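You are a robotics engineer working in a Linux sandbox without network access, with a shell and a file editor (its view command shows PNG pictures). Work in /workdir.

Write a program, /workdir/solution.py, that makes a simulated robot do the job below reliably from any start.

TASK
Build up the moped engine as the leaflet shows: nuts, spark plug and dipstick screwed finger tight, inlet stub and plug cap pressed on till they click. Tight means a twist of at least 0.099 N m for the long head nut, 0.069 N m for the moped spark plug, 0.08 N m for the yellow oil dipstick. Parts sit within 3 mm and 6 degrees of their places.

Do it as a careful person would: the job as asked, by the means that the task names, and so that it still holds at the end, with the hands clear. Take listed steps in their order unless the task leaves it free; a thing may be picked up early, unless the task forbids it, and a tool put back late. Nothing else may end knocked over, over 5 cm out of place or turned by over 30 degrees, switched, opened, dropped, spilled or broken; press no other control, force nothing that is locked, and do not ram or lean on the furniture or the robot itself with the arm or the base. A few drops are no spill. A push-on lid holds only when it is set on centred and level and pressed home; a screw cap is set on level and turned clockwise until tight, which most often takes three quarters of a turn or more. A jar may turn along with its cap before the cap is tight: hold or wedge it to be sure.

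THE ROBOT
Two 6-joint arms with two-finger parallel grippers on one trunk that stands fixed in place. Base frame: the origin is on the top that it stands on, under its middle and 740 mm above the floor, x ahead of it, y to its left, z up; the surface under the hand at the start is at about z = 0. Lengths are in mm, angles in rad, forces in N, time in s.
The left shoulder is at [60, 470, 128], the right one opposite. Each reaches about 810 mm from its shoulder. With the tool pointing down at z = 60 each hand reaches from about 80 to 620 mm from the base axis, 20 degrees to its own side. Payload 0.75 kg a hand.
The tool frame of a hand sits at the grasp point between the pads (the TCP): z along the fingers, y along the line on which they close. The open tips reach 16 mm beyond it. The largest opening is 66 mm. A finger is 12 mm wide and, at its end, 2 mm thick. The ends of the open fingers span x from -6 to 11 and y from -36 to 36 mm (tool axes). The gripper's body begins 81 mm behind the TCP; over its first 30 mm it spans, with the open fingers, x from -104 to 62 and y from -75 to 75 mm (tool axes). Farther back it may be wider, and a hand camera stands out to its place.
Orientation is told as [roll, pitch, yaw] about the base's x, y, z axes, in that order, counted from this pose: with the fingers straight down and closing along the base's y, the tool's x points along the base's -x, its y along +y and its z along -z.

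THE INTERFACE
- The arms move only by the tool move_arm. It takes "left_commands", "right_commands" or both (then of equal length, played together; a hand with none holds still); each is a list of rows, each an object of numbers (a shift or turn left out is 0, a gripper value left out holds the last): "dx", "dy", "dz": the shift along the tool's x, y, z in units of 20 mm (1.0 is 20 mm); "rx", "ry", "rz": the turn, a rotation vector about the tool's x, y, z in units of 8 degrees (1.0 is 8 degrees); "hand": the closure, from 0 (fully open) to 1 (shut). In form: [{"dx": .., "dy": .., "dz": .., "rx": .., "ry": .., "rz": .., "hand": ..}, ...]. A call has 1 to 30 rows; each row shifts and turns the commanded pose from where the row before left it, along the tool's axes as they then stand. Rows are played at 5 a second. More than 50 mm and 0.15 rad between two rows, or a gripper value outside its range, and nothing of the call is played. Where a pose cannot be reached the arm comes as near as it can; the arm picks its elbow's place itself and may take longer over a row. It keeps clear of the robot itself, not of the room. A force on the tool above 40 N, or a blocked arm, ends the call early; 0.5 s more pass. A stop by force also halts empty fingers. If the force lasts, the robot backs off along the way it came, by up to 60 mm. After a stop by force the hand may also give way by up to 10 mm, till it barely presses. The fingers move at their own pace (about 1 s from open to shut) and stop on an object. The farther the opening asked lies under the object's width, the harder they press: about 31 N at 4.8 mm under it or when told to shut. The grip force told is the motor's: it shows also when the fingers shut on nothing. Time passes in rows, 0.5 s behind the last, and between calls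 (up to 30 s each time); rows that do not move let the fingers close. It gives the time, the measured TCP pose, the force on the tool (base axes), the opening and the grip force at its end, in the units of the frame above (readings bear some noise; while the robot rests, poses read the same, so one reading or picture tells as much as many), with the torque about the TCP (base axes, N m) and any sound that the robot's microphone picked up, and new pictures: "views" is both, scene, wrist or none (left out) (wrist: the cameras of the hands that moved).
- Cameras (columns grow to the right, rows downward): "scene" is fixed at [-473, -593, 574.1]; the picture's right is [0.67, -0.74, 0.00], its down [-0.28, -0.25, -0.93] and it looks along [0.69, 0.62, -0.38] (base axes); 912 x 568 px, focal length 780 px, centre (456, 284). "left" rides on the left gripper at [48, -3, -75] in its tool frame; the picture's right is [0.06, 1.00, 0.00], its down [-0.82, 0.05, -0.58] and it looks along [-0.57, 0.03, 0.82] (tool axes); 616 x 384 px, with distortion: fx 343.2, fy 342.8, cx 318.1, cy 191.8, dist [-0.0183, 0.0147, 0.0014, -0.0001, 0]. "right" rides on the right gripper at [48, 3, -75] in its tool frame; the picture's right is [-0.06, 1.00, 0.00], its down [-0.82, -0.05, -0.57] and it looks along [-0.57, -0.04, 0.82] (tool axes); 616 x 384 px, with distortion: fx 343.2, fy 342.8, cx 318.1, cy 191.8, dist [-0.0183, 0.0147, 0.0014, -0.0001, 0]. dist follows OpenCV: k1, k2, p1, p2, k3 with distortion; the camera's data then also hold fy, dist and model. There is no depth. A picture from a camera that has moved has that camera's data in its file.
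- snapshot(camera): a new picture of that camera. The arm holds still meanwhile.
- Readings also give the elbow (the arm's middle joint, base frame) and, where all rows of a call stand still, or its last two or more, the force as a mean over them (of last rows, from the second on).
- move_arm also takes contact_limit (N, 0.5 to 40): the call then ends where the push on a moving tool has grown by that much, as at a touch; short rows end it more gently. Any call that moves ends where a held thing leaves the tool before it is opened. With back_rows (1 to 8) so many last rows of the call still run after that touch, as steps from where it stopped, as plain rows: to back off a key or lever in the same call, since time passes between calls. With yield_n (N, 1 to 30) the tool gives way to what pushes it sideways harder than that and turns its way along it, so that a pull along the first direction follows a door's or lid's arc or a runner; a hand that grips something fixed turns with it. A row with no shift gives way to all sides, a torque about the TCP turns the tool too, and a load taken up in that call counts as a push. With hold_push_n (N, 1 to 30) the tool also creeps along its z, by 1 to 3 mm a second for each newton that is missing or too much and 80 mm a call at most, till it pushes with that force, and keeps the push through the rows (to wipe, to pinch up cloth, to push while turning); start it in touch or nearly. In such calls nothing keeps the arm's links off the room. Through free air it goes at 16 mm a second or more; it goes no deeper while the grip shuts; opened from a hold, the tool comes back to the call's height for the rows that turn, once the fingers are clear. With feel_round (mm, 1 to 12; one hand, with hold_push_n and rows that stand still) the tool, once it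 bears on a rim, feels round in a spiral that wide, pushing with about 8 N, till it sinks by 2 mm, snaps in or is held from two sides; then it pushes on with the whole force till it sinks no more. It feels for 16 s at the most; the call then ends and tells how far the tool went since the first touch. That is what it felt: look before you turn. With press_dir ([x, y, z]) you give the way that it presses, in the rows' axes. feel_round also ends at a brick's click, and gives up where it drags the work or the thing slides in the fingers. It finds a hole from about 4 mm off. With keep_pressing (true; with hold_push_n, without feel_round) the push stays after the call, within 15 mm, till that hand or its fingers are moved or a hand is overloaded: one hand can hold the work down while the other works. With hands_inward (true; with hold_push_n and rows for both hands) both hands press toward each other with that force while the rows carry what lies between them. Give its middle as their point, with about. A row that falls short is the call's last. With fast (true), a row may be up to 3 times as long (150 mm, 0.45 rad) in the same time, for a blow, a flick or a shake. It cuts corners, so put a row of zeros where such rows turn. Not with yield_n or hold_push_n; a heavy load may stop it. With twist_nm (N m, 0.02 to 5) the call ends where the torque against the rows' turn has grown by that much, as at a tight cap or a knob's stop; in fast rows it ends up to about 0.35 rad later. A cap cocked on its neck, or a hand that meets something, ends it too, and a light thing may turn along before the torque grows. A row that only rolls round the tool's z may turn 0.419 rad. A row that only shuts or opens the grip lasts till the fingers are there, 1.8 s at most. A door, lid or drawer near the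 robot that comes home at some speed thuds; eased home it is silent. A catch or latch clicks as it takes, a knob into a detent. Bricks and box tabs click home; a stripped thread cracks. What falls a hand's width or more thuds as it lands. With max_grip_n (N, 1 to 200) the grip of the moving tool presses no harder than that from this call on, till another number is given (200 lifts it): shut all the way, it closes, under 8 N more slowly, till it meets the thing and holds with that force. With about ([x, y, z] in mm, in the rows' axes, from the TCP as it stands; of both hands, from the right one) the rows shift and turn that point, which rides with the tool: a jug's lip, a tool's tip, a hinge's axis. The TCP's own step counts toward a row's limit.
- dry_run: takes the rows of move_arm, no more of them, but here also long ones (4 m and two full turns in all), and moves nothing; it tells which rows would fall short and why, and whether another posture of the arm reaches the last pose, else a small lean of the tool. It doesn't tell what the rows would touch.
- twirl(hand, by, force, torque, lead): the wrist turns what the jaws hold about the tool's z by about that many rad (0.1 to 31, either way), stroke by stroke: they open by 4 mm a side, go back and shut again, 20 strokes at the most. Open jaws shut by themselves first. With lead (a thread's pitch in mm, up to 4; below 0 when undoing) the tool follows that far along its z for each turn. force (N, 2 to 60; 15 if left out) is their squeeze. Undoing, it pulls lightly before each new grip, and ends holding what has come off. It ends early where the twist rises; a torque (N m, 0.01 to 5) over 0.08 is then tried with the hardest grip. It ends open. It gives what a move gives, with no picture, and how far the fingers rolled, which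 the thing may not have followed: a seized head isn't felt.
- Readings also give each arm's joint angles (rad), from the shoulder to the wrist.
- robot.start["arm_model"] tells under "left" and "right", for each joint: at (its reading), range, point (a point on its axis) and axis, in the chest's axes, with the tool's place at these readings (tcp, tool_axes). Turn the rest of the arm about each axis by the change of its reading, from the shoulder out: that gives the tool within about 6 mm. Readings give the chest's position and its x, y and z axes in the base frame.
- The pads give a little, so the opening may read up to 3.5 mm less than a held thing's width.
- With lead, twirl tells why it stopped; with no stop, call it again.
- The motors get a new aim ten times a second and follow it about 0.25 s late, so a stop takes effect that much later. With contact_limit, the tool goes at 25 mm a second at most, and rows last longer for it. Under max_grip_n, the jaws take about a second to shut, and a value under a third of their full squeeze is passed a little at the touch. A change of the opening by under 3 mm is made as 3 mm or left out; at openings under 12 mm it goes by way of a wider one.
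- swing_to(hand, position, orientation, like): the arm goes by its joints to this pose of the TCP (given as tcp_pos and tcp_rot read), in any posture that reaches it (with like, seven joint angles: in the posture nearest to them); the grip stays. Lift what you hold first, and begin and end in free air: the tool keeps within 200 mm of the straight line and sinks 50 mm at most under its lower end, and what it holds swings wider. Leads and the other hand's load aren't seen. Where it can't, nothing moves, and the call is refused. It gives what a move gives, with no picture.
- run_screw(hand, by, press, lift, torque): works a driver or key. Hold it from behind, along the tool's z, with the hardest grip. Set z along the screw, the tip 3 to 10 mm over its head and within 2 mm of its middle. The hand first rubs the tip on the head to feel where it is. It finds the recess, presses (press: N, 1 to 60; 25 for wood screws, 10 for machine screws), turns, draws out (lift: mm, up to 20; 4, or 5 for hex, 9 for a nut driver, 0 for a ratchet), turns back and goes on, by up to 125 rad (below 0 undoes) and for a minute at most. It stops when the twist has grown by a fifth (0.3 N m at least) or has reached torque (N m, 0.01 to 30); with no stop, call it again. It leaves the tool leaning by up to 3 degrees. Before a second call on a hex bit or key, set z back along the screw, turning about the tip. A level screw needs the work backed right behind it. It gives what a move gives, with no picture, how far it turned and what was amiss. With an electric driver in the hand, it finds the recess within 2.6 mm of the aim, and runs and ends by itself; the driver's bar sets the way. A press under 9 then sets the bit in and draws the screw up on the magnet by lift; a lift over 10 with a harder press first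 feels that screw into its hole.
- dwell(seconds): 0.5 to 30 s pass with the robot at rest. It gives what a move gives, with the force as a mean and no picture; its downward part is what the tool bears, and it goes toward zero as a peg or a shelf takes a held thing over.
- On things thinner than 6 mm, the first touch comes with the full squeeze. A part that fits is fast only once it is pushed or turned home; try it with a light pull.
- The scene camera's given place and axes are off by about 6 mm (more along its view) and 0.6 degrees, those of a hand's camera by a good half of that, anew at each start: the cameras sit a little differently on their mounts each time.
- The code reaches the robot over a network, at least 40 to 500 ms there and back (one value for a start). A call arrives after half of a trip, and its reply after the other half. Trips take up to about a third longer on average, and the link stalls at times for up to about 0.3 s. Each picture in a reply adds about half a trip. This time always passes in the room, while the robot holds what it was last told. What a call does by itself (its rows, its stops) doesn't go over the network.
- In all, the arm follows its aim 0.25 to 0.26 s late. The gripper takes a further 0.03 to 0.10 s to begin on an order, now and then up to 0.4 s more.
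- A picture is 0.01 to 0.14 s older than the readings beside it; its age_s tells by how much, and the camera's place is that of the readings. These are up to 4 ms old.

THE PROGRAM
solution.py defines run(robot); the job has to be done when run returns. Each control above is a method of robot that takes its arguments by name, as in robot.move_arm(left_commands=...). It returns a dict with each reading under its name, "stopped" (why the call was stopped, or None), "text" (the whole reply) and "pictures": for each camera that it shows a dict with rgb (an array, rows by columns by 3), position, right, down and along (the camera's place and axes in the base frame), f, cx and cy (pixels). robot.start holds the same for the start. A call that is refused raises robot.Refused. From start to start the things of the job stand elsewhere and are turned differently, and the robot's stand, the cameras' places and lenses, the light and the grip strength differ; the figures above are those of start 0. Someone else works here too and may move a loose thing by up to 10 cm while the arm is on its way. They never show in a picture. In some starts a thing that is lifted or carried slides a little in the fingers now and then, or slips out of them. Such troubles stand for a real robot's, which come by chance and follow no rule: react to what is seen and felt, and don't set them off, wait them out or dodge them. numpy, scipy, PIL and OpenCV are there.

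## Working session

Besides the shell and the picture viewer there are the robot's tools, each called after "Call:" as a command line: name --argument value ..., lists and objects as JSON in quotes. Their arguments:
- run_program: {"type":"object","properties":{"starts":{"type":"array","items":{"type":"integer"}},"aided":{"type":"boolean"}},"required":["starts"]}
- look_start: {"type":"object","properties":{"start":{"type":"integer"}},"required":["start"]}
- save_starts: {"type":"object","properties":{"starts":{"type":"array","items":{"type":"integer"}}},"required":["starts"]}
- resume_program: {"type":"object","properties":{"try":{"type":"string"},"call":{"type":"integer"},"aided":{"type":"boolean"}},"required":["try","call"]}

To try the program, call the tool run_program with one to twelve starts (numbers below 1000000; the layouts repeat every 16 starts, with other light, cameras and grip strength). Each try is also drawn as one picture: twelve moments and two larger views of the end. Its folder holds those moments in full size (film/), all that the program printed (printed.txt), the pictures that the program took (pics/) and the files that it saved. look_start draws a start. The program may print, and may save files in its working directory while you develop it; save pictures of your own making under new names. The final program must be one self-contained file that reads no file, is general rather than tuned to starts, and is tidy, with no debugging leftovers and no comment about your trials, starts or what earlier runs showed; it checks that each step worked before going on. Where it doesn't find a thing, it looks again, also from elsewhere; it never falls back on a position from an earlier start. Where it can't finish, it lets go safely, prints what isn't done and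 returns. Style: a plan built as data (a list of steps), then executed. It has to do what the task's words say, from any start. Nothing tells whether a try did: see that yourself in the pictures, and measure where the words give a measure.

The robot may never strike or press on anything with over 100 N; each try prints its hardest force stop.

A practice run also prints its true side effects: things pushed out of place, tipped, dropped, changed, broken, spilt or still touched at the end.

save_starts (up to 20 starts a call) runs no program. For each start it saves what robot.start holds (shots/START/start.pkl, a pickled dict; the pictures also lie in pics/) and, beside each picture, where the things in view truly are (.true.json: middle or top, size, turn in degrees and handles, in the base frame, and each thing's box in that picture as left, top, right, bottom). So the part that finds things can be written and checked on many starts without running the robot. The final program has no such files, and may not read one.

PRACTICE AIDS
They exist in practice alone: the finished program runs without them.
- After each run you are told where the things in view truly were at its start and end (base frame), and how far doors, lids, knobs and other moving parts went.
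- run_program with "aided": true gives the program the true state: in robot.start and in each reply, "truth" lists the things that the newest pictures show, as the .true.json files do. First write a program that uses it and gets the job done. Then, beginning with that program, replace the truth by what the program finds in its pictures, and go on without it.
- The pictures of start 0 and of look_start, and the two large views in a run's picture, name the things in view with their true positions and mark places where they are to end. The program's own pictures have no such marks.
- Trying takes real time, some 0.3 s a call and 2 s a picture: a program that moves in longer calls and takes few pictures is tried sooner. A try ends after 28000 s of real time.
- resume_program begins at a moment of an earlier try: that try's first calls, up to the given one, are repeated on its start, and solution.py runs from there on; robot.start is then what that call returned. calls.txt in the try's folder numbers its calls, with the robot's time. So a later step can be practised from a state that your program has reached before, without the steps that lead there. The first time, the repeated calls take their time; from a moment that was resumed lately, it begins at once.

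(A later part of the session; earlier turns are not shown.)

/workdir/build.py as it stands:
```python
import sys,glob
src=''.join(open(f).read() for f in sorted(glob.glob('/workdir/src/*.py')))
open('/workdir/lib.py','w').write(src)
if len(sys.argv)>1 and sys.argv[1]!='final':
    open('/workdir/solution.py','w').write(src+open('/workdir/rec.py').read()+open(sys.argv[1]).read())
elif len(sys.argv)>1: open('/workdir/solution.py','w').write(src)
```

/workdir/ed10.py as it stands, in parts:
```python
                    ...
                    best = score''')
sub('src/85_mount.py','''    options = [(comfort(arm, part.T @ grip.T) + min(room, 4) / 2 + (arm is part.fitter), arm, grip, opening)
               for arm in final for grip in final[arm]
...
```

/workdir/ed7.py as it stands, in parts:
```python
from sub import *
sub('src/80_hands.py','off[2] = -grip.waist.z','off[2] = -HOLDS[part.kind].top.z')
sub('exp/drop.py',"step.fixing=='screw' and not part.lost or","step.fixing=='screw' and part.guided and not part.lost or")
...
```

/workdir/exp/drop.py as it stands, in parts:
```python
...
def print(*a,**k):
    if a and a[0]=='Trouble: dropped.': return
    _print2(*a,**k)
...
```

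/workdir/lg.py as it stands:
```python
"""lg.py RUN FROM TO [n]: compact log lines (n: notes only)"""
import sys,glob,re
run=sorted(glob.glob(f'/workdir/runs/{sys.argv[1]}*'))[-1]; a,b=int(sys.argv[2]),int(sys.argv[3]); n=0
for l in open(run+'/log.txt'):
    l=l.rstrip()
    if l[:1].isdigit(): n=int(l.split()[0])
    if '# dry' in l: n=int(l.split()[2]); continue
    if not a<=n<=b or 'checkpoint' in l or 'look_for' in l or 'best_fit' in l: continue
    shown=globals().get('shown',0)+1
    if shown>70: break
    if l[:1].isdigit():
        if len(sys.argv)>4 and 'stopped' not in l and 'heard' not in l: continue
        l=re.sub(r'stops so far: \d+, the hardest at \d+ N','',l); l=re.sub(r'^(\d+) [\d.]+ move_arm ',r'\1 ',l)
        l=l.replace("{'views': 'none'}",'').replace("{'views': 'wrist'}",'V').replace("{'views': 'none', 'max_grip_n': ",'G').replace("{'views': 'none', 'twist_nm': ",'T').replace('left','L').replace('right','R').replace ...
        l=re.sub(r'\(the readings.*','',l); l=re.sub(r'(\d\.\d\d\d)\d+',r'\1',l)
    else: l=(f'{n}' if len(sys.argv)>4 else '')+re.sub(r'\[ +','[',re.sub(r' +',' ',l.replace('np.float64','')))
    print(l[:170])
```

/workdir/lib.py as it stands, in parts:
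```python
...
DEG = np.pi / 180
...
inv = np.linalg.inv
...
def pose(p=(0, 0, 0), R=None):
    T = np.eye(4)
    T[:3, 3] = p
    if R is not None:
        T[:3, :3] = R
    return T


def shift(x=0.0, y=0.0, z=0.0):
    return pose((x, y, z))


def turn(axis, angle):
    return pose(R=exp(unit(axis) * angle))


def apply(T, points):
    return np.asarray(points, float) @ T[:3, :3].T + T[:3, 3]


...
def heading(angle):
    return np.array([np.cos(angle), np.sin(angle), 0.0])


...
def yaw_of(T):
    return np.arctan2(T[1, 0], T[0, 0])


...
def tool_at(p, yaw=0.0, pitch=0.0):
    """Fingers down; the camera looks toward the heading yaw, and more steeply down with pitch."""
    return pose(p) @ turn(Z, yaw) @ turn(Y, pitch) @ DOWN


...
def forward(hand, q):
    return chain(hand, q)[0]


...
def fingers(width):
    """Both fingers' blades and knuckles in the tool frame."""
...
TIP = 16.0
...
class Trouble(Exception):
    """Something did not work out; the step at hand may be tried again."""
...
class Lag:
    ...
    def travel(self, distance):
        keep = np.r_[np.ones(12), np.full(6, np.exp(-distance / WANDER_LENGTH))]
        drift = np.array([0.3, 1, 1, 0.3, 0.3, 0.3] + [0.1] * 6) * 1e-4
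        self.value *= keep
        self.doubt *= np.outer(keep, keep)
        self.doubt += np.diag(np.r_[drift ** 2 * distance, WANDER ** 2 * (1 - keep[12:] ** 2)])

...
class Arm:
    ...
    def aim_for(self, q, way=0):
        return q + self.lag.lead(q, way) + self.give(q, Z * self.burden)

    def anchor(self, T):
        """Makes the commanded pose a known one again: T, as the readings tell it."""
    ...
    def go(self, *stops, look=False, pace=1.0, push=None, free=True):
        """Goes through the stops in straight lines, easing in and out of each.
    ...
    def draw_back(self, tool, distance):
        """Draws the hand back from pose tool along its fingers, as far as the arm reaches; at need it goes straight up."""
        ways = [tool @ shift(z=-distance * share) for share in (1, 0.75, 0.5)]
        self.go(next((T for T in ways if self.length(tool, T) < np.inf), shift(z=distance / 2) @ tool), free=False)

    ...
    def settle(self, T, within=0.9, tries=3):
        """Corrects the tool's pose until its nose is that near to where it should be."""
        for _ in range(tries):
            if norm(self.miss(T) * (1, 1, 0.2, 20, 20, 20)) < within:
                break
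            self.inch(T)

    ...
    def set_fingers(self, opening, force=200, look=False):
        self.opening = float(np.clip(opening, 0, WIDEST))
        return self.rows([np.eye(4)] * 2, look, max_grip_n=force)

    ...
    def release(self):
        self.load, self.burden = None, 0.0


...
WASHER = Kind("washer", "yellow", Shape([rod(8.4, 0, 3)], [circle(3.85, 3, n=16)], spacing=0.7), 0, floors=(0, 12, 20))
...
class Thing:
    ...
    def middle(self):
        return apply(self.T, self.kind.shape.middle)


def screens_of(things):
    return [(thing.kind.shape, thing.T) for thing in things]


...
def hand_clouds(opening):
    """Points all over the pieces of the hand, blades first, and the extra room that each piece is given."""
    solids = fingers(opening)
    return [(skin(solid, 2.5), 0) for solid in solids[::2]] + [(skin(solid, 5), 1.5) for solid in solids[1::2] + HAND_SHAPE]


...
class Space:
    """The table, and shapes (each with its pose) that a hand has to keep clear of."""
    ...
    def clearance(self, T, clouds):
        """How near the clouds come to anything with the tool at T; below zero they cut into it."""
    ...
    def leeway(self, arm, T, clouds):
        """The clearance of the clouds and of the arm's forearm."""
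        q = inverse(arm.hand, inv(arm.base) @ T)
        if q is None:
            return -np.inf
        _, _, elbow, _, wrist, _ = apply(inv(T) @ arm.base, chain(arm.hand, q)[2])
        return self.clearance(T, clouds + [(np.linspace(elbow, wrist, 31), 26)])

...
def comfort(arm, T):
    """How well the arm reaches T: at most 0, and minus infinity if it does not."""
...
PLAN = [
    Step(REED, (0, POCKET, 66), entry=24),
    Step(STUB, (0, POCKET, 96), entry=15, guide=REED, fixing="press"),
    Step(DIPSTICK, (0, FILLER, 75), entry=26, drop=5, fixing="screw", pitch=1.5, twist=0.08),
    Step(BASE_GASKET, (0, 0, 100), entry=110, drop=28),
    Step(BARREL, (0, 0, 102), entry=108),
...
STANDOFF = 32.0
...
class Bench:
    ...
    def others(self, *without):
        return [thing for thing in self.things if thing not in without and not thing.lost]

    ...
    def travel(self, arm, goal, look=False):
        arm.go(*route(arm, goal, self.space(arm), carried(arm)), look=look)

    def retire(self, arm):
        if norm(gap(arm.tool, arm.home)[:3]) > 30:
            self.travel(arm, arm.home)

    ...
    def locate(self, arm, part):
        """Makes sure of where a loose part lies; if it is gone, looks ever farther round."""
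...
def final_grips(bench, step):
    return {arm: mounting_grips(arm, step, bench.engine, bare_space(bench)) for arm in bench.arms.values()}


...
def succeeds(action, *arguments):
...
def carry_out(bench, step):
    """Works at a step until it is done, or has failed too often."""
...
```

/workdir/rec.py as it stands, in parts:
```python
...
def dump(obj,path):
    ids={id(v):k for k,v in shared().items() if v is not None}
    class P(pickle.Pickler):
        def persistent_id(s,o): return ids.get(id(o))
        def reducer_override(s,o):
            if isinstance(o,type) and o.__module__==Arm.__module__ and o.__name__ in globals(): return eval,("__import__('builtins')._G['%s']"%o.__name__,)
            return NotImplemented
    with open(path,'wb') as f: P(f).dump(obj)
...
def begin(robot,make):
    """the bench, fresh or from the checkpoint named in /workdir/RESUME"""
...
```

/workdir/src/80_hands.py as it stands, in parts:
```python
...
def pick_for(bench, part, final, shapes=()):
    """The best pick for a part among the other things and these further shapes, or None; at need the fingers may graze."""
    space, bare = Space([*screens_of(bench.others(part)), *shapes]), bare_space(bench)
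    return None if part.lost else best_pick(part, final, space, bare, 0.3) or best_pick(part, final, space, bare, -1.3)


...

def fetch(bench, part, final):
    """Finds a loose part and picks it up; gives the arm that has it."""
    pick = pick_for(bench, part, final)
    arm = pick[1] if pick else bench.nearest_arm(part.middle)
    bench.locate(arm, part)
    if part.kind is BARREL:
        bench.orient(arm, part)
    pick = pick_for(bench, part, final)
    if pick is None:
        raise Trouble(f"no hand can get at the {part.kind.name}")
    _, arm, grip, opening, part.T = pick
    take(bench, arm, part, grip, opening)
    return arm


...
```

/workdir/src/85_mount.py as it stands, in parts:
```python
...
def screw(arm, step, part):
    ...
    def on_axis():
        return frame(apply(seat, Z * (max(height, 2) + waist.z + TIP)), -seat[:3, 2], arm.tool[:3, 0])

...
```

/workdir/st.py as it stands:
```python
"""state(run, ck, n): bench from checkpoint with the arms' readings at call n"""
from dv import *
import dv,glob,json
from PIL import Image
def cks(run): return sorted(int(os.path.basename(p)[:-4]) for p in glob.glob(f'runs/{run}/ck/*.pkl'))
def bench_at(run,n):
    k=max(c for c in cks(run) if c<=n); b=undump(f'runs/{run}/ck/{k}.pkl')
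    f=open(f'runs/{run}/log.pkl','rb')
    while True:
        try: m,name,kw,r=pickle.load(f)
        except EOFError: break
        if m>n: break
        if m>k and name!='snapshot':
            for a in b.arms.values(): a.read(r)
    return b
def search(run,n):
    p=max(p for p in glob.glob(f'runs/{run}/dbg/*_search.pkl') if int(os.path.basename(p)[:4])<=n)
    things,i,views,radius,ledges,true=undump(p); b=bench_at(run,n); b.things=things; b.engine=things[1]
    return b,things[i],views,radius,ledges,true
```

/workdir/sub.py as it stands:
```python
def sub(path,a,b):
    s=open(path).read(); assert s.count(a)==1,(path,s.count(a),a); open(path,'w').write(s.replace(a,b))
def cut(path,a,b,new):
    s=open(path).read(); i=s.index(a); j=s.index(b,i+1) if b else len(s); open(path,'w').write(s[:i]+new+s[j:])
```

```bash
cd /workdir && python3 lg.py 044_start63 296 384 | cut -c1-200 | head -120
```

```text
296 R 2 G200} [296.4 10.7 129.5] [1.9 3.0 2.8] [-0.02 0.04 -0.01] 19.7 0.0
297 R 5  [292.9 11.2 161.1] [-2.6 -6.0 -2.4] [0.04 -0.06 -0.06] 19.7 0.0
298 R 2 G200} [292.9 12.5 161.5] [-0.4 -2.0 -0.4] [-0.02 0.05 -0.02] 22.8 0.0
300 R 3  [294.6 14.2 161.0] [3.1 6.8 1.1] [-0.01 0.02 -0.03] 22.8 0.1
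301 R 4  [294.3 13.6 143.3] [2.9 7.2 0.4] [-0.02 -0.01 -0.01] 22.8 0.1
302 R 3  [294.4 13.8 130.9] [2.9 6.5 0.8] [-0.06 -0.04 0.01] 22.8 0.1
303 R 2 G200} [293.4 13.6 131.5] [2.7 6.8 -0.5] [-0.01 0.02 -0.02] 10.8 33.2
304 R 3  [293.4 13.7 131.4] [-2.4 -6.4 -0.3] [0.27 -0.09 -0.01] 10.8 33.2
305 R 5  [293.4 13.6 131.4] [-1.6 -1.7 0.1] [-0.07 0.11 0.01] 10.8 33.1
306 R 8 T0.064} [293.2 11.3 130.9] [-2.7 -5.5 2.0] [0.04 0.08 0.02] 10.8 33.3
307 R 2  [293.1 11.3 130.9] [0.2 0.5 1.7] [-0.07 -0.01 -0.03] 10.8 32.8
308 R 2 G200} [293.7 12.2 131.1] [-0.6 0.6 0.0] [0.06 0.05 -0.02] 44.8 0.1
309 R 2  [293.3 12.3 131.3] [-0.9 -4.8 -1.1] [0.02 -0.01 0.06] 44.8 0.2
310 R 8  [293.7 12.3 134.3] [-0.1 -1.7 0.8] [-0.01 0.01 -0.07] 44.8 0.1
311 R 2  [293.6 13.5 129.8] [2.0 4.4 1.8] [-0.02 -0.04 0.0] 44.8 0.1
312 R 2 G200} [293.3 13.5 129.8] [1.0 4.0 0.5] [0.03 0.04 -0.06] 10.8 32.8
313 R 5  [293.3 13.4 129.8] [0.8 1.6 2.0] [0.02 0.11 -0.01] 10.8 33.5
314 R 8 T0.064} [293.1 11.7 129.1] [-1.6 -2.0 1.6] [0.1 0.07 0.05] 10.8 33.0
315 R 2  [293.1 11.7 129.1] [1.3 3.6 4.1] [0.02 0.14 -0.09] 10.8 33.4
316 R 2 G200} [295.7 9.8 127.4] [-0.7 -2.9 -1.5] [0.05 0.05 -0.05] 44.8 0.1
317 R 3  [293.6 12.0 133.1] [-2.1 -6.1 -1.9] [0.04 -0.02 0.04] 44.8 0.1
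318 R 8  [293.3 13.8 133.2] [0.4 -0.6 0.3] [-0.02 0.06 0.0] 44.8 0.1
319 R 2  [293.3 13.0 126.5] [2.4 4.9 1.8] [-0.03 0.04 0.05] 44.8 0.0
320 R 2 G200} [293.1 12.1 126.2] [-1.8 -3.4 0.4] [0.09 0.03 0.07] 26.3 33.4
321 R 5  [293.1 12.1 126.2] [0.0 1.0 2.2] [-0.08 0.08 0.01] 26.3 33.1
322 R 8 T0.064} [293.3 14.4 125.7] [1.5 2.8 0.5] [0.02 -0.04 0.07] 26.3 33.1
323 R 2  [293.3 14.4 125.7] [1.1 4.6 3.4] [-0.05 0.15 0.0] 26.3 32.8
324 R 2 G200} [293.3 15.2 123.1] [2.3 4.6 0.6] [-0.06 -0.02 -0.01] 44.2 0.0
325 R 3  [292.7 12.4 128.4] [-0.7 -0.9 -1.4] [0.0 0.0 -0.02] 44.2 0.1
326 R 8  [294.0 12.4 132.1] [-0.3 0.5 -0.2] [0.01 0.04 -0.06] 44.2 0.1
327 R 2  [294.1 12.9 126.5] [1.2 2.0 1.2] [-0.03 0.02 0.04] 44.2 0.0
328 R 2 G200} [293.0 13.4 126.0] [0.5 1.9 3.7] [-0.02 0.01 0.0] 26.3 32.7
329 R 5  [292.9 12.5 126.0] [-1.4 -2.5 -0.6] [0.05 -0.01 0.01] 26.3 32.7
330 R 8 T0.064} [293.4 12.6 127.6] [0.2 -1.5 -1.0] [0.08 0.07 0.03] 10.9 33.2 stopped in row 3 (R hand): the held thing L the tool; the commanded pose is now the measured
331 708.3 swing_to R 0 {'hand': 'R' 'like': [1.121 0.672 0.0 0.895 0.0 1.562 0.721]} [293.4 12.6 127.7] [-2.9 -5.3 -6.3] [0.2 0.03 0.0] 10.9 33.1
 # Trouble: the right arm was stopped in row 3 (right hand): the held thing left the tool; the commanded pose is now the measured one.
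332 R 2 G200} [293.7 13.2 129.3] [-1.4 -4.2 -1.3] [0.01 -0.01 0.02] 20.9 0.0
333 R 4  [293.7 13.2 164.2] [-3.4 -6.3 -1.8] [0.04 0.01 0.0] 20.9 0.1
335 R 12 V [286.3 -6.1 177.1] [1.7 3.9 1.1] [-0.07 -0.01 -0.04] 20.9 0.0
337 R 16 V [306.9 -4.4 176.4] [-1.9 -3.0 -1.2] [0.0 -0.03 -0.02] 20.9 0.0
 # sits True [-1.1 -0.1 1.8] False
 # Trouble: the dipstick is not fast.
338 R 2 G200} [306.9 -3.2 176.8] [-0.4 0.2 0.5] [-0.06 0.0 -0.04] 23.9 0.1
340 R 21  [294.2 14.5 163.4] [-0.9 -1.2 0.5] [-0.04 -0.02 0.07] 23.9 0.0
341 R 4  [294.1 14.8 142.3] [4.2 7.0 1.3] [-0.02 -0.01 0.07] 23.9 0.1
342 R 2  [292.4 12.4 142.7] [1.7 2.6 -0.9] [0.03 -0.07 0.0] 23.9 0.1
343 R 2  [292.0 13.3 143.0] [-0.5 -0.7 -1.8] [-0.04 -0.05 -0.05] 23.9 0.0
344 R 2  [293.7 15.3 143.5] [3.9 7.3 1.0] [-0.01 0.07 0.01] 23.9 0.0
345 R 3  [293.8 15.1 129.6] [3.2 6.0 1.0] [-0.04 0.02 0.02] 23.9 0.0
346 R 2 G200} [294.5 13.1 129.5] [2.0 3.8 1.7] [-0.07 -0.05 0.0] 10.8 32.7
347 R 2  [294.5 13.1 129.5] [1.1 2.5 -4.5] [0.07 -0.06 -0.05] 10.8 33.4
348 R 5  [294.5 13.1 129.4] [-3.5 -5.1 1.2] [0.14 -0.02 0.0] 10.8 33.3
349 R 6 T0.064} [293.0 11.0 129.1] [-4.2 -7.6 -0.3] [0.17 0.01 0.07] 10.8 33.2
350 R 2  [293.0 11.0 129.1] [-2.1 -4.8 -0.4] [0.21 -0.17 -0.05] 10.8 33.1
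351 R 2 G200} [293.0 11.1 129.3] [-0.4 0.1 -1.0] [-0.03 -0.01 0.0] 44.8 0.0
352 R 2  [293.7 12.4 129.7] [0.7 1.4 -1.0] [-0.05 0.04 0.04] 44.8 0.1
353 R 8  [295.0 14.8 134.3] [2.6 6.5 0.1] [-0.08 0.0 -0.02] 44.8 0.1
354 R 3  [292.3 11.9 128.5] [0.4 0.1 -1.4] [0.06 -0.02 0.03] 44.8 0.0
355 R 2 G200} [292.9 11.0 126.8] [-0.5 -0.7 -0.3] [0.05 -0.13 0.02] 10.8 32.8
356 R 5  [292.9 11.0 126.7] [-2.2 -1.7 -0.2] [0.14 0.09 -0.01] 10.8 32.8
357 R 8 T0.064} [293.1 14.0 126.4] [0.1 -1.6 0.4] [0.2 0.04 0.09] 10.8 33.5
358 R 2  [293.1 14.1 126.4] [-1.6 -3.4 0.6] [0.22 0.06 0.05] 10.8 33.1
359 R 2 G200} [293.1 14.2 126.7] [-1.2 -3.1 -2.2] [-0.01 0.0 0.04] 44.8 0.1
360 R 3  [293.1 13.4 133.8] [0.2 0.8 -2.0] [0.05 -0.02 -0.03] 44.8 0.0
361 R 8  [293.7 13.5 135.8] [0.4 -0.9 -1.5] [0.0 -0.01 -0.03] 44.8 0.1
362 R 3  [293.7 14.3 131.7] [1.0 1.5 0.3] [0.01 0.02 0.04] 44.8 0.0
363 R 2 G200} [293.0 13.4 130.0] [0.0 -1.3 1.2] [0.08 0.01 0.02] 10.8 33.3
364 R 5  [293.0 13.4 130.0] [1.8 3.7 3.8] [-0.06 0.08 0.01] 10.8 33.2
365 R 8 T0.064} [292.8 11.5 129.3] [-0.9 -2.3 0.3] [0.18 0.02 0.02] 10.8 32.6 stopped in row 8 (R hand): the torque grew by the amount asked; the commanded pose is now th
366 774.3 swing_to R 0 {'hand': 'R' 'like': [1.121 0.672 0.0 0.887 -0.002 1.574 2.843]} [292.8 11.5 129.3] [1.7 3.8 3.7] [-0.09 0.04 0.03] 10.8 33.2
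```

```bash
cd /workdir && python3 lg.py 044_start54 196 290 | cut -c1-170 | grep -v "^[0-9]* [LR] [0-9]* V" | head -100
```

```text
 # held moved [1.5 -0.5 -3.6] [0.2 12.8 0.5] off plan [0.5 0.7 -3.9] [-6.8 12.8 2.9] q0.50
199 R 15  [268.6 -398.2 290.5] [0.2 0.4 1.1] [-0.03 -0.03 -0.04] 24.1 0.1
 # witness [171, 223] sees [1.6 -1. -3.8] [-2.7 12.7 1.4] off plan [0.6 0.2 -4.1] [-9.7 12.6 3.8] q0.40 ADOPTED
200 R 2 G200} [268.5 -398.3 290.3] [0.1 1.2 0.8] [0.01 -0.07 -0.08] 24.1 0.0
203 R 4  [250.1 82.6 314.5] [-0.9 -4.5 -1.4] [-0.07 0.0 0.0] 24.1 0.0
204 R 2  [248.3 84.8 315.0] [-1.2 -3.4 -0.9] [-0.07 0.05 -0.01] 24.1 0.1
205 R 3  [254.5 95.5 309.3] [-0.8 -4.1 -0.9] [-0.03 -0.04 0.02] 24.1 0.0
206 R 2 G200} [253.2 96.5 308.9] [-1.0 -4.3 0.2] [-0.03 -0.03 0.03] 10.9 32.9
207 L 2 G200} [258.3 130.4 298.7] [0.8 -0.8 0.4] [0.02 -0.03 0.03] 24.2 0.0
208 L 5  [255.6 172.6 326.7] [-0.4 -1.0 -1.4] [-0.06 0.0 0.03] 24.2 0.0
210 L 27  [269.4 400.7 290.0] [-0.2 -0.8 2.1] [-0.05 -0.01 -0.04] 24.2 0.1
211 snapshot {'camera': 'R'}
 # held moved [-0.3 -0.2 -0. ] [-0. -0. -2.6] off plan [0. -0.2 -0. ] [-0. -0.2 -2.6] q0.37
 # fit line_up moved [0.1 -1.5 0.2] [0. 0.1 0. ] q0.63 n1306
 # held moved [-3.1 -0.1 1.1] [0. -1.3 -3.8] off plan [-3. -0.3 1.1] [0.1 -1.6 -6.4] q0.43
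 # held moved [2.3 0.5 -2.7] [-0. 14.3 1.7] off plan [-0.7 0.1 -1.6] [-0.7 12.7 -4.6] q0.62
225 L 16  [267.1 401.6 290.5] [-0.4 0.3 -1.7] [-0.02 -0.07 0.04] 24.2 0.1
 # witness [220, 218] sees [1.9 0.8 -1.5] [0. 14.4 1.1] off plan [-1.1 0.5 -0.4] [-0.7 12.8 -5.2] q0.66 ADOPTED
 # enter TROUBLE the dipstick sits askew in the fingers
 # Trouble: the dipstick sits askew in the fingers.
226 snapshot {'camera': 'R'}
 # held moved [0.1 0.1 -0.1] [0.5 0. 1.9] off plan [-0.6 0.2 -1.7] [-0.4 12.7 -2.7] q0.62
232 L 13  [269.9 400.4 289.6] [-1.7 0.0 -2.6] [-0.02 -0.07 0.05] 24.2 0.1
 # witness [220, 220] sees [-0.5 0.3 1.4] [0.6 -0.3 2.8] off plan [-1.1 0.5 -0.3] [-0.1 12.4 0.1] q0.64
 # held moved [-0. -0. 0.] [-0.1 -0.1 -0.5] off plan [-0.7 0.2 -1.7] [-0.4 12.6 -3.2] q0.66
235 R 4  [151.9 -49.3 50.4] [-0.6 -1.1 7.9] [-0.18 0.1 0.01] 10.8 32.8
236 R 2 G200} [151.9 -49.0 49.5] [-0.3 0.3 4.4] [-0.04 0.01 0.05] 21.8 0.1
237 R 4  [151.8 -49.5 80.2] [0.0 0.1 -1.9] [0.04 -0.04 0.03] 21.8 0.1
 # pick dipstick [153. -48. 24.] ((-0.1), 'right', 'z', 34, 'd', 4, 'open', 23, 'tilt', 13) 0.1s
 # sight dipstick 2 52 [153. -48. 24.] -> [([132.0, 11.0, 23.0], 101)] 0s
 # pick dipstick [132. 11. 23.] ((-4.5), 'left', 'z', 17, 'd', 9, 'open', 26, 'tilt', 0) 1.1s
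246 R 14  [268.2 -399.9 289.4] [-1.6 0.7 -1.6] [-0.02 -0.05 -0.04] 21.8 0.1
247 L 2 G200} [271.4 400.6 291.5] [1.1 -1.4 0.9] [0.01 0.06 0.06] 27.2 0.0
250 L 3  [129.8 11.6 50.4] [-0.8 -0.8 1.5] [0.06 0.0 0.0] 27.2 0.0
251 L 3  [130.3 12.5 31.2] [-0.1 -0.6 0.7] [0.04 0.03 0.07] 27.2 0.0
252 L 2 G200} [130.1 13.1 30.4] [-0.4 -1.5 2.1] [0.06 0.01 0.02] 0.0 24.8
253 L 2 G200} [130.1 13.3 30.2] [0.3 0.9 1.3] [-0.03 -0.03 -0.01] 26.0 0.0
254 L 4  [130.1 12.7 61.0] [-0.2 0.2 -1.2] [-0.05 0.04 -0.08] 26.0 0.2
 # bring TROUBLE the fingers missed the dipstick
 # Trouble: the fingers missed the dipstick.
 # pick dipstick [132. 12. 23.] ((-5.1), 'left', 'z', 17, 'd', 9, 'open', 26, 'tilt', 0) 0.4s
 # sight dipstick 2 52 [132. 12. 23.] -> [([144.0, 22.0, 24.0], 179)] 1s
 # pick dipstick [144. 22. 24.] ((-5.0), 'left', 'z', 17, 'd', 9, 'open', 26, 'tilt', 1) 0.2s
261 L 2 G200} [127.5 34.6 95.1] [0.1 -3.1 0.5] [0.05 0.03 0.06] 26.0 0.0
264 L 3  [144.7 20.7 57.4] [0.0 -1.1 1.4] [0.07 -0.01 0.05] 26.0 0.0
265 L 2  [144.4 22.8 56.3] [0.9 -1.0 0.5] [-0.06 -0.01 0.03] 26.0 0.1
266 L 3  [144.8 21.1 40.2] [-0.4 0.2 1.7] [0.05 0.04 -0.04] 26.0 0.0
267 L 2 G200} [144.7 21.1 39.5] [-0.3 0.2 5.7] [0.1 0.03 0.01] 14.2 32.9
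 # held moved [-0.5 0.5 -0.1] [-0.5 -0.6 19. ] off plan [0.5 0.5 0.6] [-0.5 -0.5 19. ] q0.49
 # held moved [-0. 0.2 0. ] [0.1 0.2 -0.6] off plan [0.5 0.7 0.6] [-0.4 -0.4 18.4] q0.55
```

```bash
cd /workdir && cat an38.py | head -40; python3 an38.py 044 2>&1 | cut -c1-200 | head -70
```

```text
"""an38.py RUNPREFIX: the last twists of each screwed part"""
import pickle,glob,sys,numpy as np
for run in sorted(glob.glob(f'/workdir/runs/{sys.argv[1]}*')):
    f=open(run+'/log.pkl','rb'); L={}
    while True:
        try: n,name,kw,r=pickle.load(f)
        except EOFError: break
        L[n]=(name,kw,r)
    last=min(L)-1
    for l in open(run+'/ck/list.txt'):
        n=int(l.split()[0])
        if 'mounted' in l and any(w in l for w in('nut','spark','dipstick')):
            seq=[]
            for k in range(last,n):
                if k in L and L[k][0]=='move_arm':
                    name,kw,r=L[k]; h='left' if 'left_commands' in kw else 'right'; rows=kw[h+'_commands']
                    if 'twist_nm' in kw: seq.append('S%d%s'%(100*r[h+'_wrist_torque'][2],'!'*bool(r['stopped'])))
                    elif len(rows)==1 and abs(abs(rows[0]['rz'])-0.04/0.13963)<0.01: seq.append('%d'%round(100*r[h+'_wrist_torque'][2]))
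                    if 'crack' in r['text']: seq.append('CRACK')
            print(run[-1],l.split()[-1][:4],sum(s[0]=='S' for s in seq),' '.join(seq[-24:]))
        last=n
8 dips 6 S5 S5 S7 S2 S6 S15 12 17 21 19 18 20 36
8 nut 8 S3 S5 S8 S6 S3 S5 S5 S-24! 11 28 34
8 nut 8 S7 S5 S6 S6 S5 S2 S4 S-8! 33
8 nut 8 S3 S6 S2 S3 S5 S5 S5 S-23! -1 -3 -8 -4 11 24 37
8 nut 8 S5 S3 S6 S7 S4 S5 S7 S-28! -2 4 24 32
8 plug 6 S7 S-11! 19 15 21 17 15 13 9 10 6 11 17 16 14 22 18 16 17 12 10 11 6 7
9 dips 7 S5 S5 S7 S4 S8 S12 S-15! 47
0 dips 7 S5 S7 S6 S7 S6 S6 S-8! 50
0 nut 8 S6 S3 S7 S6 S6 S5 S10 S-23! 17 28 25 33
0 nut 8 S6 S5 S2 S7 S7 S6 S6 S-22! 5 15 25 33
0 nut 8 S5 S8 S7 S5 S4 S5 S9 S-32! -7 13 22 30
0 nut 8 S3 S3 S7 S7 S7 S13 S8 S-30! -5 12 26 31
0 plug 6 S8 S-14! 11 9 15 12 18 12 16 13 14 13 13 6 5 10 11 15 16 13 9 13 10 10
1 dips 6 S7 S4 S8 S3 S4 S-18! 22 22 21 45
1 nut 9 S7 S4 S5 S3 S6 S8 S5 S13 S-22! 9 16 22 29 27 28 29 29 27 29 29 23 25 31
1 nut 8 S6 S4 S8 S5 S4 S3 S9 S-16! 23 32
1 nut 8 S6 S5 S10 S7 S6 S6 S8 S-18! 2 16 24 27 27 30
1 nut 8 S5 S2 S4 S5 S6 S9 S6 S-18! 8 16 24 29 31
1 plug 6 S3 S-9! 14 12 13 8 6 9 9 8 15 13 13 16 13 16 11 12 12 7 14 11 15 16
2 dips 7 S6 S6 S4 S5 S6 S7 S-20! 18 18 32
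2 nut 8 S4 S3 S3 S3 S7 S4 S9 S-23! 14 24 24 23 31
2 nut 8 S5 S3 S3 S3 S7 S6 S5 S-23! 21 24 27 24 31
2 nut 8 S5 S3 S6 S3 S9 S1 S5 S-30! 1 9 20 29 35
2 nut 8 S4 S3 S7 S2 S5 S1 S3 S-24! 3 15 27 34
2 plug 6 S9 S-14! 11 18 19 18 14 14 15 12 10 13 13 10 13 13 13 16 16 19 15 17 12 16
3 dips 7 S2 S6 S5 S3 S4 S9 S-25! 16 22 45
3 nut 8 S6 S5 S8 S4 S-14! 14 20 15 19 23 17 20 24 25 25 26 26 24 24 21 26 27 29 33
3 nut 8 S4 S0 S4 S4 S5 S6 S9 S-20! 17 22 26 25 28 32
3 nut 8 S4 S2 S1 S7 S4 S6 S4 S-28! -9 -4 15 26 33
3 nut 8 S6 S6 S4 S5 S5 S6 S4 S-27! 7 13 26 30
3 plug 6 S7 S-20! 10 17 16 17 18 15 15 17 12 13 9 8 7 13 14 14 16 15 16 19 14 16
4 dips 7 S5 S5 S7 S2 S3 S4 S-21! 20 20 20 56
4 nut 8 S5 S4 S8 S5 S4 S7 S4 S-20! 12 23 31
4 nut 8 S6 S4 S7 S4 S7 S6 S1 S-19! 21 28 27 33
4 nut 8 S5 S6 S6 S6 S7 S5 S3 S-34! -3 5 12 22 23 37
4 nut 8 S3 S4 S4 S3 S3 S2 S8 S-26! 15 24 30
4 plug 6 S7 S-16! 15 18 22 21 15 23 28 22 19 19 16 16 11 6 7 5 10 16 20 21 21 21
3 dips 7 S2 S5 S7 S3! S7 S9 S2! 19 18 22 22 51
3 nut 8 S6 S5 S7 S10 S1 S5 S7 S-19! 14 23 25 27 30
3 nut 8 S4 S4 S6 S4 S6 S6 S3 S-20! 12 23 26 33
3 nut 8 S7 S4 S6 S7 S7 S7 S2 S-28! -3 0 21 32
3 nut 8 S7 S6 S6 S5 S5 S6 S5 S-26! 12 21 30
3 plug 6 S3 S-17! 12 12 20 16 17 15 19 14 18 14 12 13 11 4 3 12 13 16 17 15 17 17
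```

```bash
cd /workdir && cat > ed_tmp.py <<'EOF'
from sub import *
p='src/85_mount.py'
sub(p,'(max(height, 2) + waist.z + TIP)','(max(height, 0) + 2 + waist.z + TIP)')
p='src/80_hands.py'
sub(p,'''def fetch(bench, part, final):''','''def ways_out(bench, part, final, space):
    """The level shifts that take a cornered part to where it can be picked up, each with the score of that pick."""
    T, cloud = part.T, apply(part.T, part.kind.shape.cloud)
    ground = np.r_[part.middle[:2], cloud[:, 2].min() - 7][None]
    for way in map(heading, np.radians(range(0, 360, 20))):
        reach = 0
        while reach < 36 and space.clearance(pose(way * (reach + 4) + 2 * Z), [(cloud, 0)]) > -2 \\
                and space.clearance(pose(way * (reach + 9)), [(ground, 0)]) < 0:
            reach += 4
        part.T = pose(way * reach) @ T
        pick = reach and pick_for(bench, part, final)
        part.T = T
        if pick:
            yield pick[0], way * reach


def drag_out(bench, part, final):
    """Draws a part out of a corner, with the tips of the shut fingers pressed on its top; gives the arm."""
    space, hand, tips = Space(screens_of(bench.others(part))), hand_clouds(0), np.concatenate(fingers(0))
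    top, ways = np.r_[part.middle[:2], apply(part.T, part.kind.shape.corners)[:, 2].max()], list(ways_out(bench, part, final, space))
    options = []
    for yaw, toward, lean in bench.random.uniform(0, (2 * np.pi, 2 * np.pi, 1), (600 * bool(ways), 3)):
        leaning = turn(heading(toward), lean) @ tool_at((0, 0, 0), yaw)
        points = apply(leaning, tips)
        tool = pose(top - points[points[:, 2] < points[:, 2].min() + 1].mean(0)) @ leaning
        arm = max(bench.arms.values(), key=lambda arm: comfort(arm, tool))
        if comfort(arm, tool) > -3 and (room := min(space.leeway(arm, tool @ shift(z=-back), hand) for back in (0, STANDOFF))) > 0.5:
            options += [(score / 2 + min(room, space.leeway(arm, pose(way) @ tool, hand), 3) + comfort(arm, tool), arm, tool, way)
                        for score, way in ways]
    if not options:
        raise Trouble(f"no hand can get at the {part.kind.name}")
    _, arm, tool, way = max(options, key=lambda option: option[0])
    bench.retire(arm.other)
    arm.set_fingers(0)
    bench.travel(arm, tool @ shift(z=-STANDOFF))
    arm.go(tool @ shift(z=-8))
    arm.settle(tool @ shift(z=-8))
    arm.go(pose(-5 * Z) @ tool, pose(way - 5 * Z) @ tool, pose(way + 4 * Z) @ tool, pace=0.5, free=False)
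    arm.draw_back(arm.tool, STANDOFF)
    part.T = pose(way) @ part.T
    return arm


def fetch(bench, part, final):''')
sub(p,'''    pick = pick_for(bench, part, final)
    if pick is None:
        raise''','''    pick = pick_for(bench, part, final)
    if pick is None and part.kind.small:
        bench.locate(drag_out(bench, part, final), part)
        pick = pick_for(bench, part, final)
    if pick is None:
        raise''')
EOF
python3 ed_tmp.py && python3 build.py && sed -n 120,175p rec.py | cut -c1-260; cat dv.py
```

```text
        t=time.time(); r=_sightings(b,part,views,radius,ledges,*a)
        if not REC: return r
        note('sight',part.kind.name,len(views),round(radius),part.middle.round(),'->',[(apply(T,part.kind.shape.middle).round().tolist(),round(angle_between(T[:3,2],Z)/DEG)) for T in r[:3]],f'{time.time()-t:.0f}s',*(['TRUE',truly(part.kind)] if REC.truths else
        T=r[0] if r else part.T
        if views: shot(part.kind.shape,T,best_views(apply(T,part.kind.shape.middle),views,())[::-1] or views,screens_of(b.others(part)),f'sight {len(r)}')
        if part.lost and os.path.exists('/workdir/KEEP'): dump((b.things,b.things.index(part),views[-12:],radius,ledges,truly(part.kind)),f'dbg/{REC.n:04d}_search.pkl')
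        return r
    Bench.sightings=sightings
    def truly(kind):
        word={CAP:'plug cap',PLUG:'spark plug',HEAD:'cylinder head',BASE_GASKET:'green',HEAD_GASKET:'copper',NUT:'nut'}.get(kind,kind.name.split()[0])
        out=[]
        for n,name,c in reversed(REC.truths):
            if n>=REC.since and word in name and all(norm(np.subtract(c,o))>3 for o in out): out.append([round(x) for x in c])
        return out
    _inspect=Bench.inspect
    def inspect(b,arm,thing,*a,**k):
        b.last_views=v=_inspect(b,arm,thing,*a,**k); return v
    Bench.inspect=inspect
    wrapfn('sits',lambda r,b,step,part: shot(part.kind.shape,part.T,b.last_views,screens_of(b.others(part)),f'sits {r}'))
    _pick_for=pick_for
    def pick_for(b,part,final,shapes=()):
        t=time.time(); p=_pick_for(b,part,final,shapes)
        note('pick',part.kind.name,part.middle.round(),p and (round(p[0],1),p[1].hand,'z',p[2].waist.z,'d',p[2].depth,'open',p[3],'tilt',round(angle_between((p[4]@p[2].T)[:3,2],-Z)/DEG)),f'{time.time()-t:.1f}s'); return p
    _print=print
    def print(*a,**k):
        if REC and 'file' not in k and a and str(a[0]).startswith('Trouble'): note(*a); a=(f'[{REC.n}]',*a)
        _print(*a,**k)
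def begin(robot,make):
    """the bench, fresh or from the checkpoint named in /workdir/RESUME"""
    global REC
    if robot.start['clock']>0.5:
        path=open('/workdir/RESUME').read().strip(); REC=Rec(robot,int(os.path.basename(path)[:-4])); bench=undump(path)
        for t in bench.things:
            for k,v in (('lost',False),('seat',None),('picked',t.T),('fitter',None),('guided',False),('misses',[]),('fast',False)): t.__dict__.setdefault(k,v)
        for a in bench.arms.values():
            a.read(robot.start); a.__dict__.setdefault('heard',''); a.__dict__.setdefault('span',a.width)
        bench.__dict__.setdefault('random',np.random.default_rng(0))
        for a in bench.arms.values():
            if a.grip: a.grip.upright=a.grip.T[2,2]<-0.99
        return bench,True
    REC=Rec(robot); return make(REC),False
"""offline: lib + rec helpers in one namespace"""
exec(open('/workdir/lib.py').read()+open('/workdir/rec.py').read())
Arm.barred=lambda *a: False
```

```bash
cd /workdir && tail -5 runs/044_start49/calls.txt | cut -c1-150; cat > mk1.py <<'EOF'
from st import *
b=bench_at('044_start49',599)
L=b.arms['left']; part=L.load; L.release(); part.T=pose((277,54.5,92.3)); part.lost=False; part.seat=None; part.guided=False
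for a in b.arms.values(): a.opening=a.width
dump(b,'runs/044_start49/ck/599.pkl')
import time
step=next(s for s in PLAN if s.kind is WASHER); final=final_grips(b,step)
print(apply(inv(b.engine.T),part.T[:3,3]))
t=time.time(); print([(round(s,1),w.round()) for s,w in ways_out(b,part,final,Space(screens_of(b.others(part))))],time.time()-t)
EOF
OMP_NUM_THREADS=1 python3 mk1.py
cat > exp/corner.py <<'EOF'

def run(robot):
    b,resumed=begin(robot,Bench)
    try:
        for a in b.arms.values(): a.anchor(forward(a.hand,a.aim_for(a.q)))
        done=sum(t.mounted for t in b.things)-1
        step=PLAN[done]
        part=max((t for t in b.things if t.kind is step.kind and not t.mounted),key=lambda t:t.middle[2])
        global choose_part
        choose_part=lambda b,s: part
        carry_out(b,step)
        print('ALL DONE')
    except Trouble as e: print('GAVE UP',e)
    except Exception: traceback.print_exc(file=sys.stdout); return
    for arm in b.arms.values(): succeeds(stand_down,b,arm)
EOF
python3 build.py exp/corner.py; echo /workdir/runs/044_start49/ck/599.pkl > RESUME
```

```text
597 1316.7 s move_arm
598 1317.0 s dry_run
599 1321.1 s move_arm
600 1322.0 s dry_run
601 1326.5 s move_arm
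[-16.18 -55.62  91.77]
[(np.float64(-17.3), array([-16.,   0.,   0.])), (np.float64(-9.2), array([-19.,  -7.,   0.])), (np.float64(-8.9), array([-18., -15.,   0.])), (np.float64(-8.3), array([-18., -31.,   0.])), (np.float64(-8.6), array([ -6., -35.,   0.]))] 4.732728958129883
```

```bash
cd /workdir && cat > ed_tmp.py <<'EOF'
from sub import *
p='src/80_hands.py'
cut(p,'def ways_out(','def fetch(','''def ways_out(bench, part, final, space):
    """The level shifts that take a cornered part to where it can be picked up, each with a score."""
    T, cloud = part.T, apply(part.T, part.kind.shape.cloud)
    core, ground = 0.8 * cloud + 0.2 * part.middle + 2 * Z, np.r_[part.middle[:2], cloud[:, 2].min() - 7][None]
    for way in map(heading, np.radians(range(0, 360, 20))):
        reach = 0
        while reach < 36 and space.clearance(pose(way * (reach + 4)), [(core, 0)]) > 0 > \\
                space.clearance(pose(way * (reach + 9)), [(ground, 0)]):
            reach += 4
        part.T = pose(way * reach) @ T
        pick = reach and pick_for(bench, part, final)
        part.T = T
        if pick:
            yield pick[0] / 3, way * reach


def drag_out(bench, part, final):
    """Draws a part out of a corner, with the tips of the shut fingers pressed on its top; gives the arm."""
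    space, hand, options = Space(screens_of(bench.others(part))), hand_clouds(0), []
    top, ways = np.r_[part.middle[:2], apply(part.T, part.kind.shape.corners)[:, 2].max()], list(ways_out(bench, part, final, space))
    for yaw, toward, lean in bench.random.uniform(0, (2 * np.pi, 2 * np.pi, 1), (800, 3)):
        leaning = turn(heading(toward), lean) @ tool_at((0, 0, 0), yaw)
        tips = apply(leaning, np.concatenate(fingers(0)))
        tool = pose(top - tips[tips[:, 2] < tips[:, 2].min() + 1].mean(0)) @ leaning
        ease, arm = max(((comfort(arm, tool), arm) for arm in bench.arms.values()), key=lambda option: option[0])
        room = min(space.leeway(arm, tool @ shift(z=-back), hand) for back in (0, 12, STANDOFF)) if ease > -3 else 0
        for score, way in ways if room > 0.5 else ():
            least = min(room, 3, *(space.leeway(arm, pose(way * share) @ tool, hand) for share in (0.3, 0.6, 1)))
            options += [(score + ease + least, arm, tool, way)] * int(least > -0.5)
    if not options:
        raise Trouble(f"no hand can get at the {part.kind.name}")
    _, arm, tool, way = max(options, key=lambda option: option[0])
    bench.retire(arm.other)
    arm.set_fingers(0)
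    bench.travel(arm, tool @ shift(z=-STANDOFF))
    arm.go(tool @ shift(z=-8))
    arm.settle(tool @ shift(z=-8))
    arm.go(pose(-5 * Z) @ tool, pose(way - 5 * Z) @ tool, pose(way + 4 * Z) @ tool, pace=0.5, free=False)
    arm.draw_back(arm.tool, STANDOFF)
    part.T = pose(way) @ part.T
    return arm


''')
EOF
python3 ed_tmp.py && grep -n "def fetch" src/80_hands.py && python3 build.py && OMP_NUM_THREADS=1 python3 mk1.py && python3 build.py exp/corner.py
```

```text
249:def fetch(bench, part, final):Traceback (most recent call last):
  File "/workdir/mk1.py", line 3, in <module>
    L=b.arms['left']; part=L.load; L.release(); part.T=pose((277,54.5,92.3)); part.lost=False; part.seat=None; part.guided=False
                                                ^^^^^^
AttributeError: 'NoneType' object has no attribute 'T' and no __dict__ for setting new attributes
```

```bash
cd /workdir && rm runs/044_start49/ck/599.pkl && OMP_NUM_THREADS=1 python3 mk1.py && python3 build.py exp/corner.py
```

```text
[-16.18 -55.62  91.77]
[(np.float64(-5.8), array([-16.,   0.,   0.])), (np.float64(-3.1), array([-19.,  -7.,   0.])), (np.float64(-3.0), array([-18., -15.,   0.])), (np.float64(-2.8), array([-18., -31.,   0.])), (np.float64(-2.9), array([ -6., -35.,   0.]))] 4.581054210662842
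```

Call:
resume_program --try "044_start49" --call 599

```text
start 49: the program ran to its end; ended at 1321 s after 0 calls; force stops 0; side effects: none; picture: runs/045_start49/film.png
truly, at the start (base frame, mm): green base gasket middle [349.0, 432.0, 25.0], turned -84.0 degrees; cylinder barrel middle [150.0, 224.0, 35.0], turned 47.0 degrees; copper head gasket middle [458.0, 443.0, 25.0], turned -84.0 degrees; cylinder head middle [324.0, 265.0, 18.0], turned -65.0 degrees; thick head washer middle [225.0, -152.0, 22.0], turned -90.0 degrees; thick head washer middle [225.0, -192.0, 22.0], turned -90.0 degrees; thick head washer middle [225.0, -232.0, 22.0], turned -90.0 degrees; thick head washer middle [225.0, -272.0, 22.0], turned -90.0 degrees; reed valve block middle [134.0, -90.0, 23.0], turned 28.0 degrees; long head nut middle [146.0, 121.0, 7.0], turned 104.0 degrees; long head nut middle [125.0, 57.0, 7.0], turned 137.0 degrees; long head nut middle [315.0, -317.0, 19.0], turned 85.0 degrees; long head nut middle [154.0, -13.0, 7.0], turned -129.0 degrees; black inlet stub middle [172.0, -244.0, 16.0], turned -81.0 degrees; yellow oil dipstick middle [406.0, -79.0, 24.0], turned -9.0 degrees; moped spark plug middle [381.0, -240.0, 64.0], turned -90.0 degrees
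truly, at the end (base frame, mm): cylinder barrel middle [295.0, 115.0, 137.0], turned -90.0 degrees; cylinder head middle [294.0, 105.0, 191.0], turned -90.0 degrees; thick head washer middle [323.0, 77.0, 197.0], turned -157.0 degrees; thick head washer middle [225.0, -192.0, 22.0], turned -90.0 degrees; thick head washer middle [267.0, 133.0, 197.0], turned -156.0 degrees; thick head washer middle [279.0, 49.0, 94.0], turned -157.0 degrees; reed valve block middle [295.0, 21.0, 89.0], turned 90.0 degrees; long head nut middle [146.0, 121.0, 7.0], turned 104.0 degrees; long head nut middle [125.0, 57.0, 7.0], turned 137.0 degrees; long head nut middle [315.0, -317.0, 19.0], turned 87.0 degrees; long head nut middle [154.0, -13.0, 7.0], turned -129.0 degrees; black inlet stub middle [295.0, 21.0, 112.0], turned 120.0 degrees; yellow oil dipstick middle [295.0, -41.0, 100.0], turned -116.0 degrees; moped spark plug middle [381.0, -240.0, 64.0], turned -90.0 degrees; red plug cap middle [400.0, -115.0, 10.0], turned -107.0 degrees; jet needle middle [375.0, -433.0, 44.0], turned -90.0 degrees
Traceback (most recent call last):
  File "solution.py", line 548, in call
    reply = getattr(self.robot, name)(**arguments)
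            ~~~~~~~^^^^^^^^^^^^^^^^^^
AttributeError: 'NoneType' object has no attribute 'swing_to'

During handling of the above exception, another exception occurred:

Traceback (most recent call last):
  File "solution.py", line 2518, in run
    for a in b.arms.values(): a.anchor(forward(a.hand,a.aim_for(a.q)))
                              ~~~~~~~~^^^^^^^^^^^^^^^^^^^^^^^^^^^^^^^^
  File "solution.py", line 626, in anchor
    self.call("swing_to", hand=self.hand, position=T[:3, 3].tolist(), orientation=angles.tolist(), like=posture)
    ~~~~~~~~~^^^^^^^^^^^^^^^^^^^^^^^^^^^^^^^^^^^^^^^^^^^^^^^^^^^^^^^^^^^^^^^^^^^^^^^^^^^^^^^^^^^^^^^^^^^^^^^^^^^
  File "solution.py", line 549, in call
    except self.robot.Refused as refusal:
           ^^^^^^^^^^^^^^^^^^
AttributeError: 'NoneType' object has no attribute 'Refused'
```

```bash
cd /workdir && sed -i 's/for a in b.arms.values(): a.anchor/for a in b.arms.values(): a.robot=REC\n        for a in b.arms.values(): a.anchor/' exp/corner.py && cat > /tmp/t.py <<'EOF'
import sys; sys.path.insert(0,'/workdir')
from st import *
b=bench_at('044_start49',599)
for t in b.things:
    if t.mounted: print(t.kind.name,apply(inv(b.engine.T),t.T[:3,3]).round(1),round(yaw_of(t.T)/DEG),t.lost)
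EOF
python3 /tmp/t.py
```

```text
engine [0. 0. 0.] 1 False
barrel [  0.    0.5 101.7] 1 False
cylinder head [ -0.5  -0.1 172.8] 1 False
green base gasket [ 0.8  0.1 99.6] -89 False
copper head gasket [  0.    0.3 170.8] -89 False
dipstick [  -0.  -144.1   72.7] -116 False
reed block [ -0.6 -83.4  63.2] 1 False
inlet stub [ -1.1 -82.5  97.3] -163 False
washer [ 28.  -29.1 195.9] -61 False
washer [-28.1  26.9 195.3] -59 False
```

```bash
cd /workdir && cat > ed_tmp.py <<'EOF'
from sub import *
p='src/80_hands.py'
cut(p,'    core, ground = 0.8','            reach += 4','''    core = [(0.8 * cloud + 0.2 * part.middle + Z, 0)]
    ground = [(np.r_[part.middle[:2], cloud[:, 2].min() - 7][None], 0)]
    needed = min(space.clearance(np.eye(4), core), 0) - 0.1
    for way in map(heading, np.radians(range(0, 360, 20))):
        reach = 0
        while reach < 36 and space.clearance(pose(way * (reach + 4)), core) > needed \\
                and space.clearance(pose(way * (reach + 9)), ground) < 0:
''')
EOF
python3 ed_tmp.py && python3 build.py && rm runs/044_start49/ck/599.pkl && OMP_NUM_THREADS=1 python3 mk1.py && python3 build.py exp/corner.py
```

```text
[-16.18 -55.62  91.77]
[(np.float64(-5.8), array([-16.,   0.,   0.])), (np.float64(-3.1), array([-19.,  -7.,   0.]))] 4.984315872192383
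```

Call:
resume_program --try "044_start49" --call 599

```text
start 49: the program ran to its end; ended at 1737 s after 170 calls; force stops 0; side effects: none; picture: runs/046_start49/film.png
truly, at the start (base frame, mm): green base gasket middle [349.0, 432.0, 25.0], turned -84.0 degrees; cylinder barrel middle [150.0, 224.0, 35.0], turned 47.0 degrees; copper head gasket middle [458.0, 443.0, 25.0], turned -84.0 degrees; cylinder head middle [324.0, 265.0, 18.0], turned -65.0 degrees; thick head washer middle [225.0, -152.0, 22.0], turned -90.0 degrees; thick head washer middle [225.0, -192.0, 22.0], turned -90.0 degrees; thick head washer middle [225.0, -232.0, 22.0], turned -90.0 degrees; thick head washer middle [225.0, -272.0, 22.0], turned -90.0 degrees; reed valve block middle [134.0, -90.0, 23.0], turned 28.0 degrees; long head nut middle [146.0, 121.0, 7.0], turned 104.0 degrees; long head nut middle [125.0, 57.0, 7.0], turned 137.0 degrees; long head nut middle [315.0, -317.0, 19.0], turned 85.0 degrees; long head nut middle [154.0, -13.0, 7.0], turned -129.0 degrees; black inlet stub middle [172.0, -244.0, 16.0], turned -81.0 degrees; yellow oil dipstick middle [406.0, -79.0, 24.0], turned -9.0 degrees; moped spark plug middle [381.0, -240.0, 64.0], turned -90.0 degrees
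truly, at the end (base frame, mm): cylinder barrel middle [295.0, 115.0, 137.0], turned -90.0 degrees; cylinder head middle [294.0, 105.0, 191.0], turned -90.0 degrees; thick head washer middle [323.0, 77.0, 197.0], turned -158.0 degrees; thick head washer middle [225.0, -192.0, 22.0], turned -90.0 degrees; thick head washer middle [267.0, 133.0, 197.0], turned -156.0 degrees; thick head washer middle [267.0, 77.0, 197.0], turned -25.0 degrees; reed valve block middle [295.0, 21.0, 89.0], turned 89.0 degrees; long head nut middle [146.0, 121.0, 7.0], turned 104.0 degrees; long head nut middle [125.0, 57.0, 7.0], turned 137.0 degrees; long head nut middle [315.0, -317.0, 19.0], turned 87.0 degrees; long head nut middle [154.0, -13.0, 7.0], turned -129.0 degrees; black inlet stub middle [295.0, 21.0, 112.0], turned 119.0 degrees; yellow oil dipstick middle [295.0, -41.0, 100.0], turned -116.0 degrees; moped spark plug middle [381.0, -240.0, 64.0], turned -90.0 degrees; red plug cap middle [400.0, -115.0, 10.0], turned -107.0 degrees; jet needle middle [375.0, -433.0, 44.0], turned -90.0 degrees
[629] Trouble: the washer slipped out of the fingers.
[654] Trouble: the washer does not sit on its seat.
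[682] Trouble: the fingers missed the washer.
[695] Trouble: the fingers missed the washer.
[710] Trouble: the fingers missed the washer.
washer@766 ALL DONE
```

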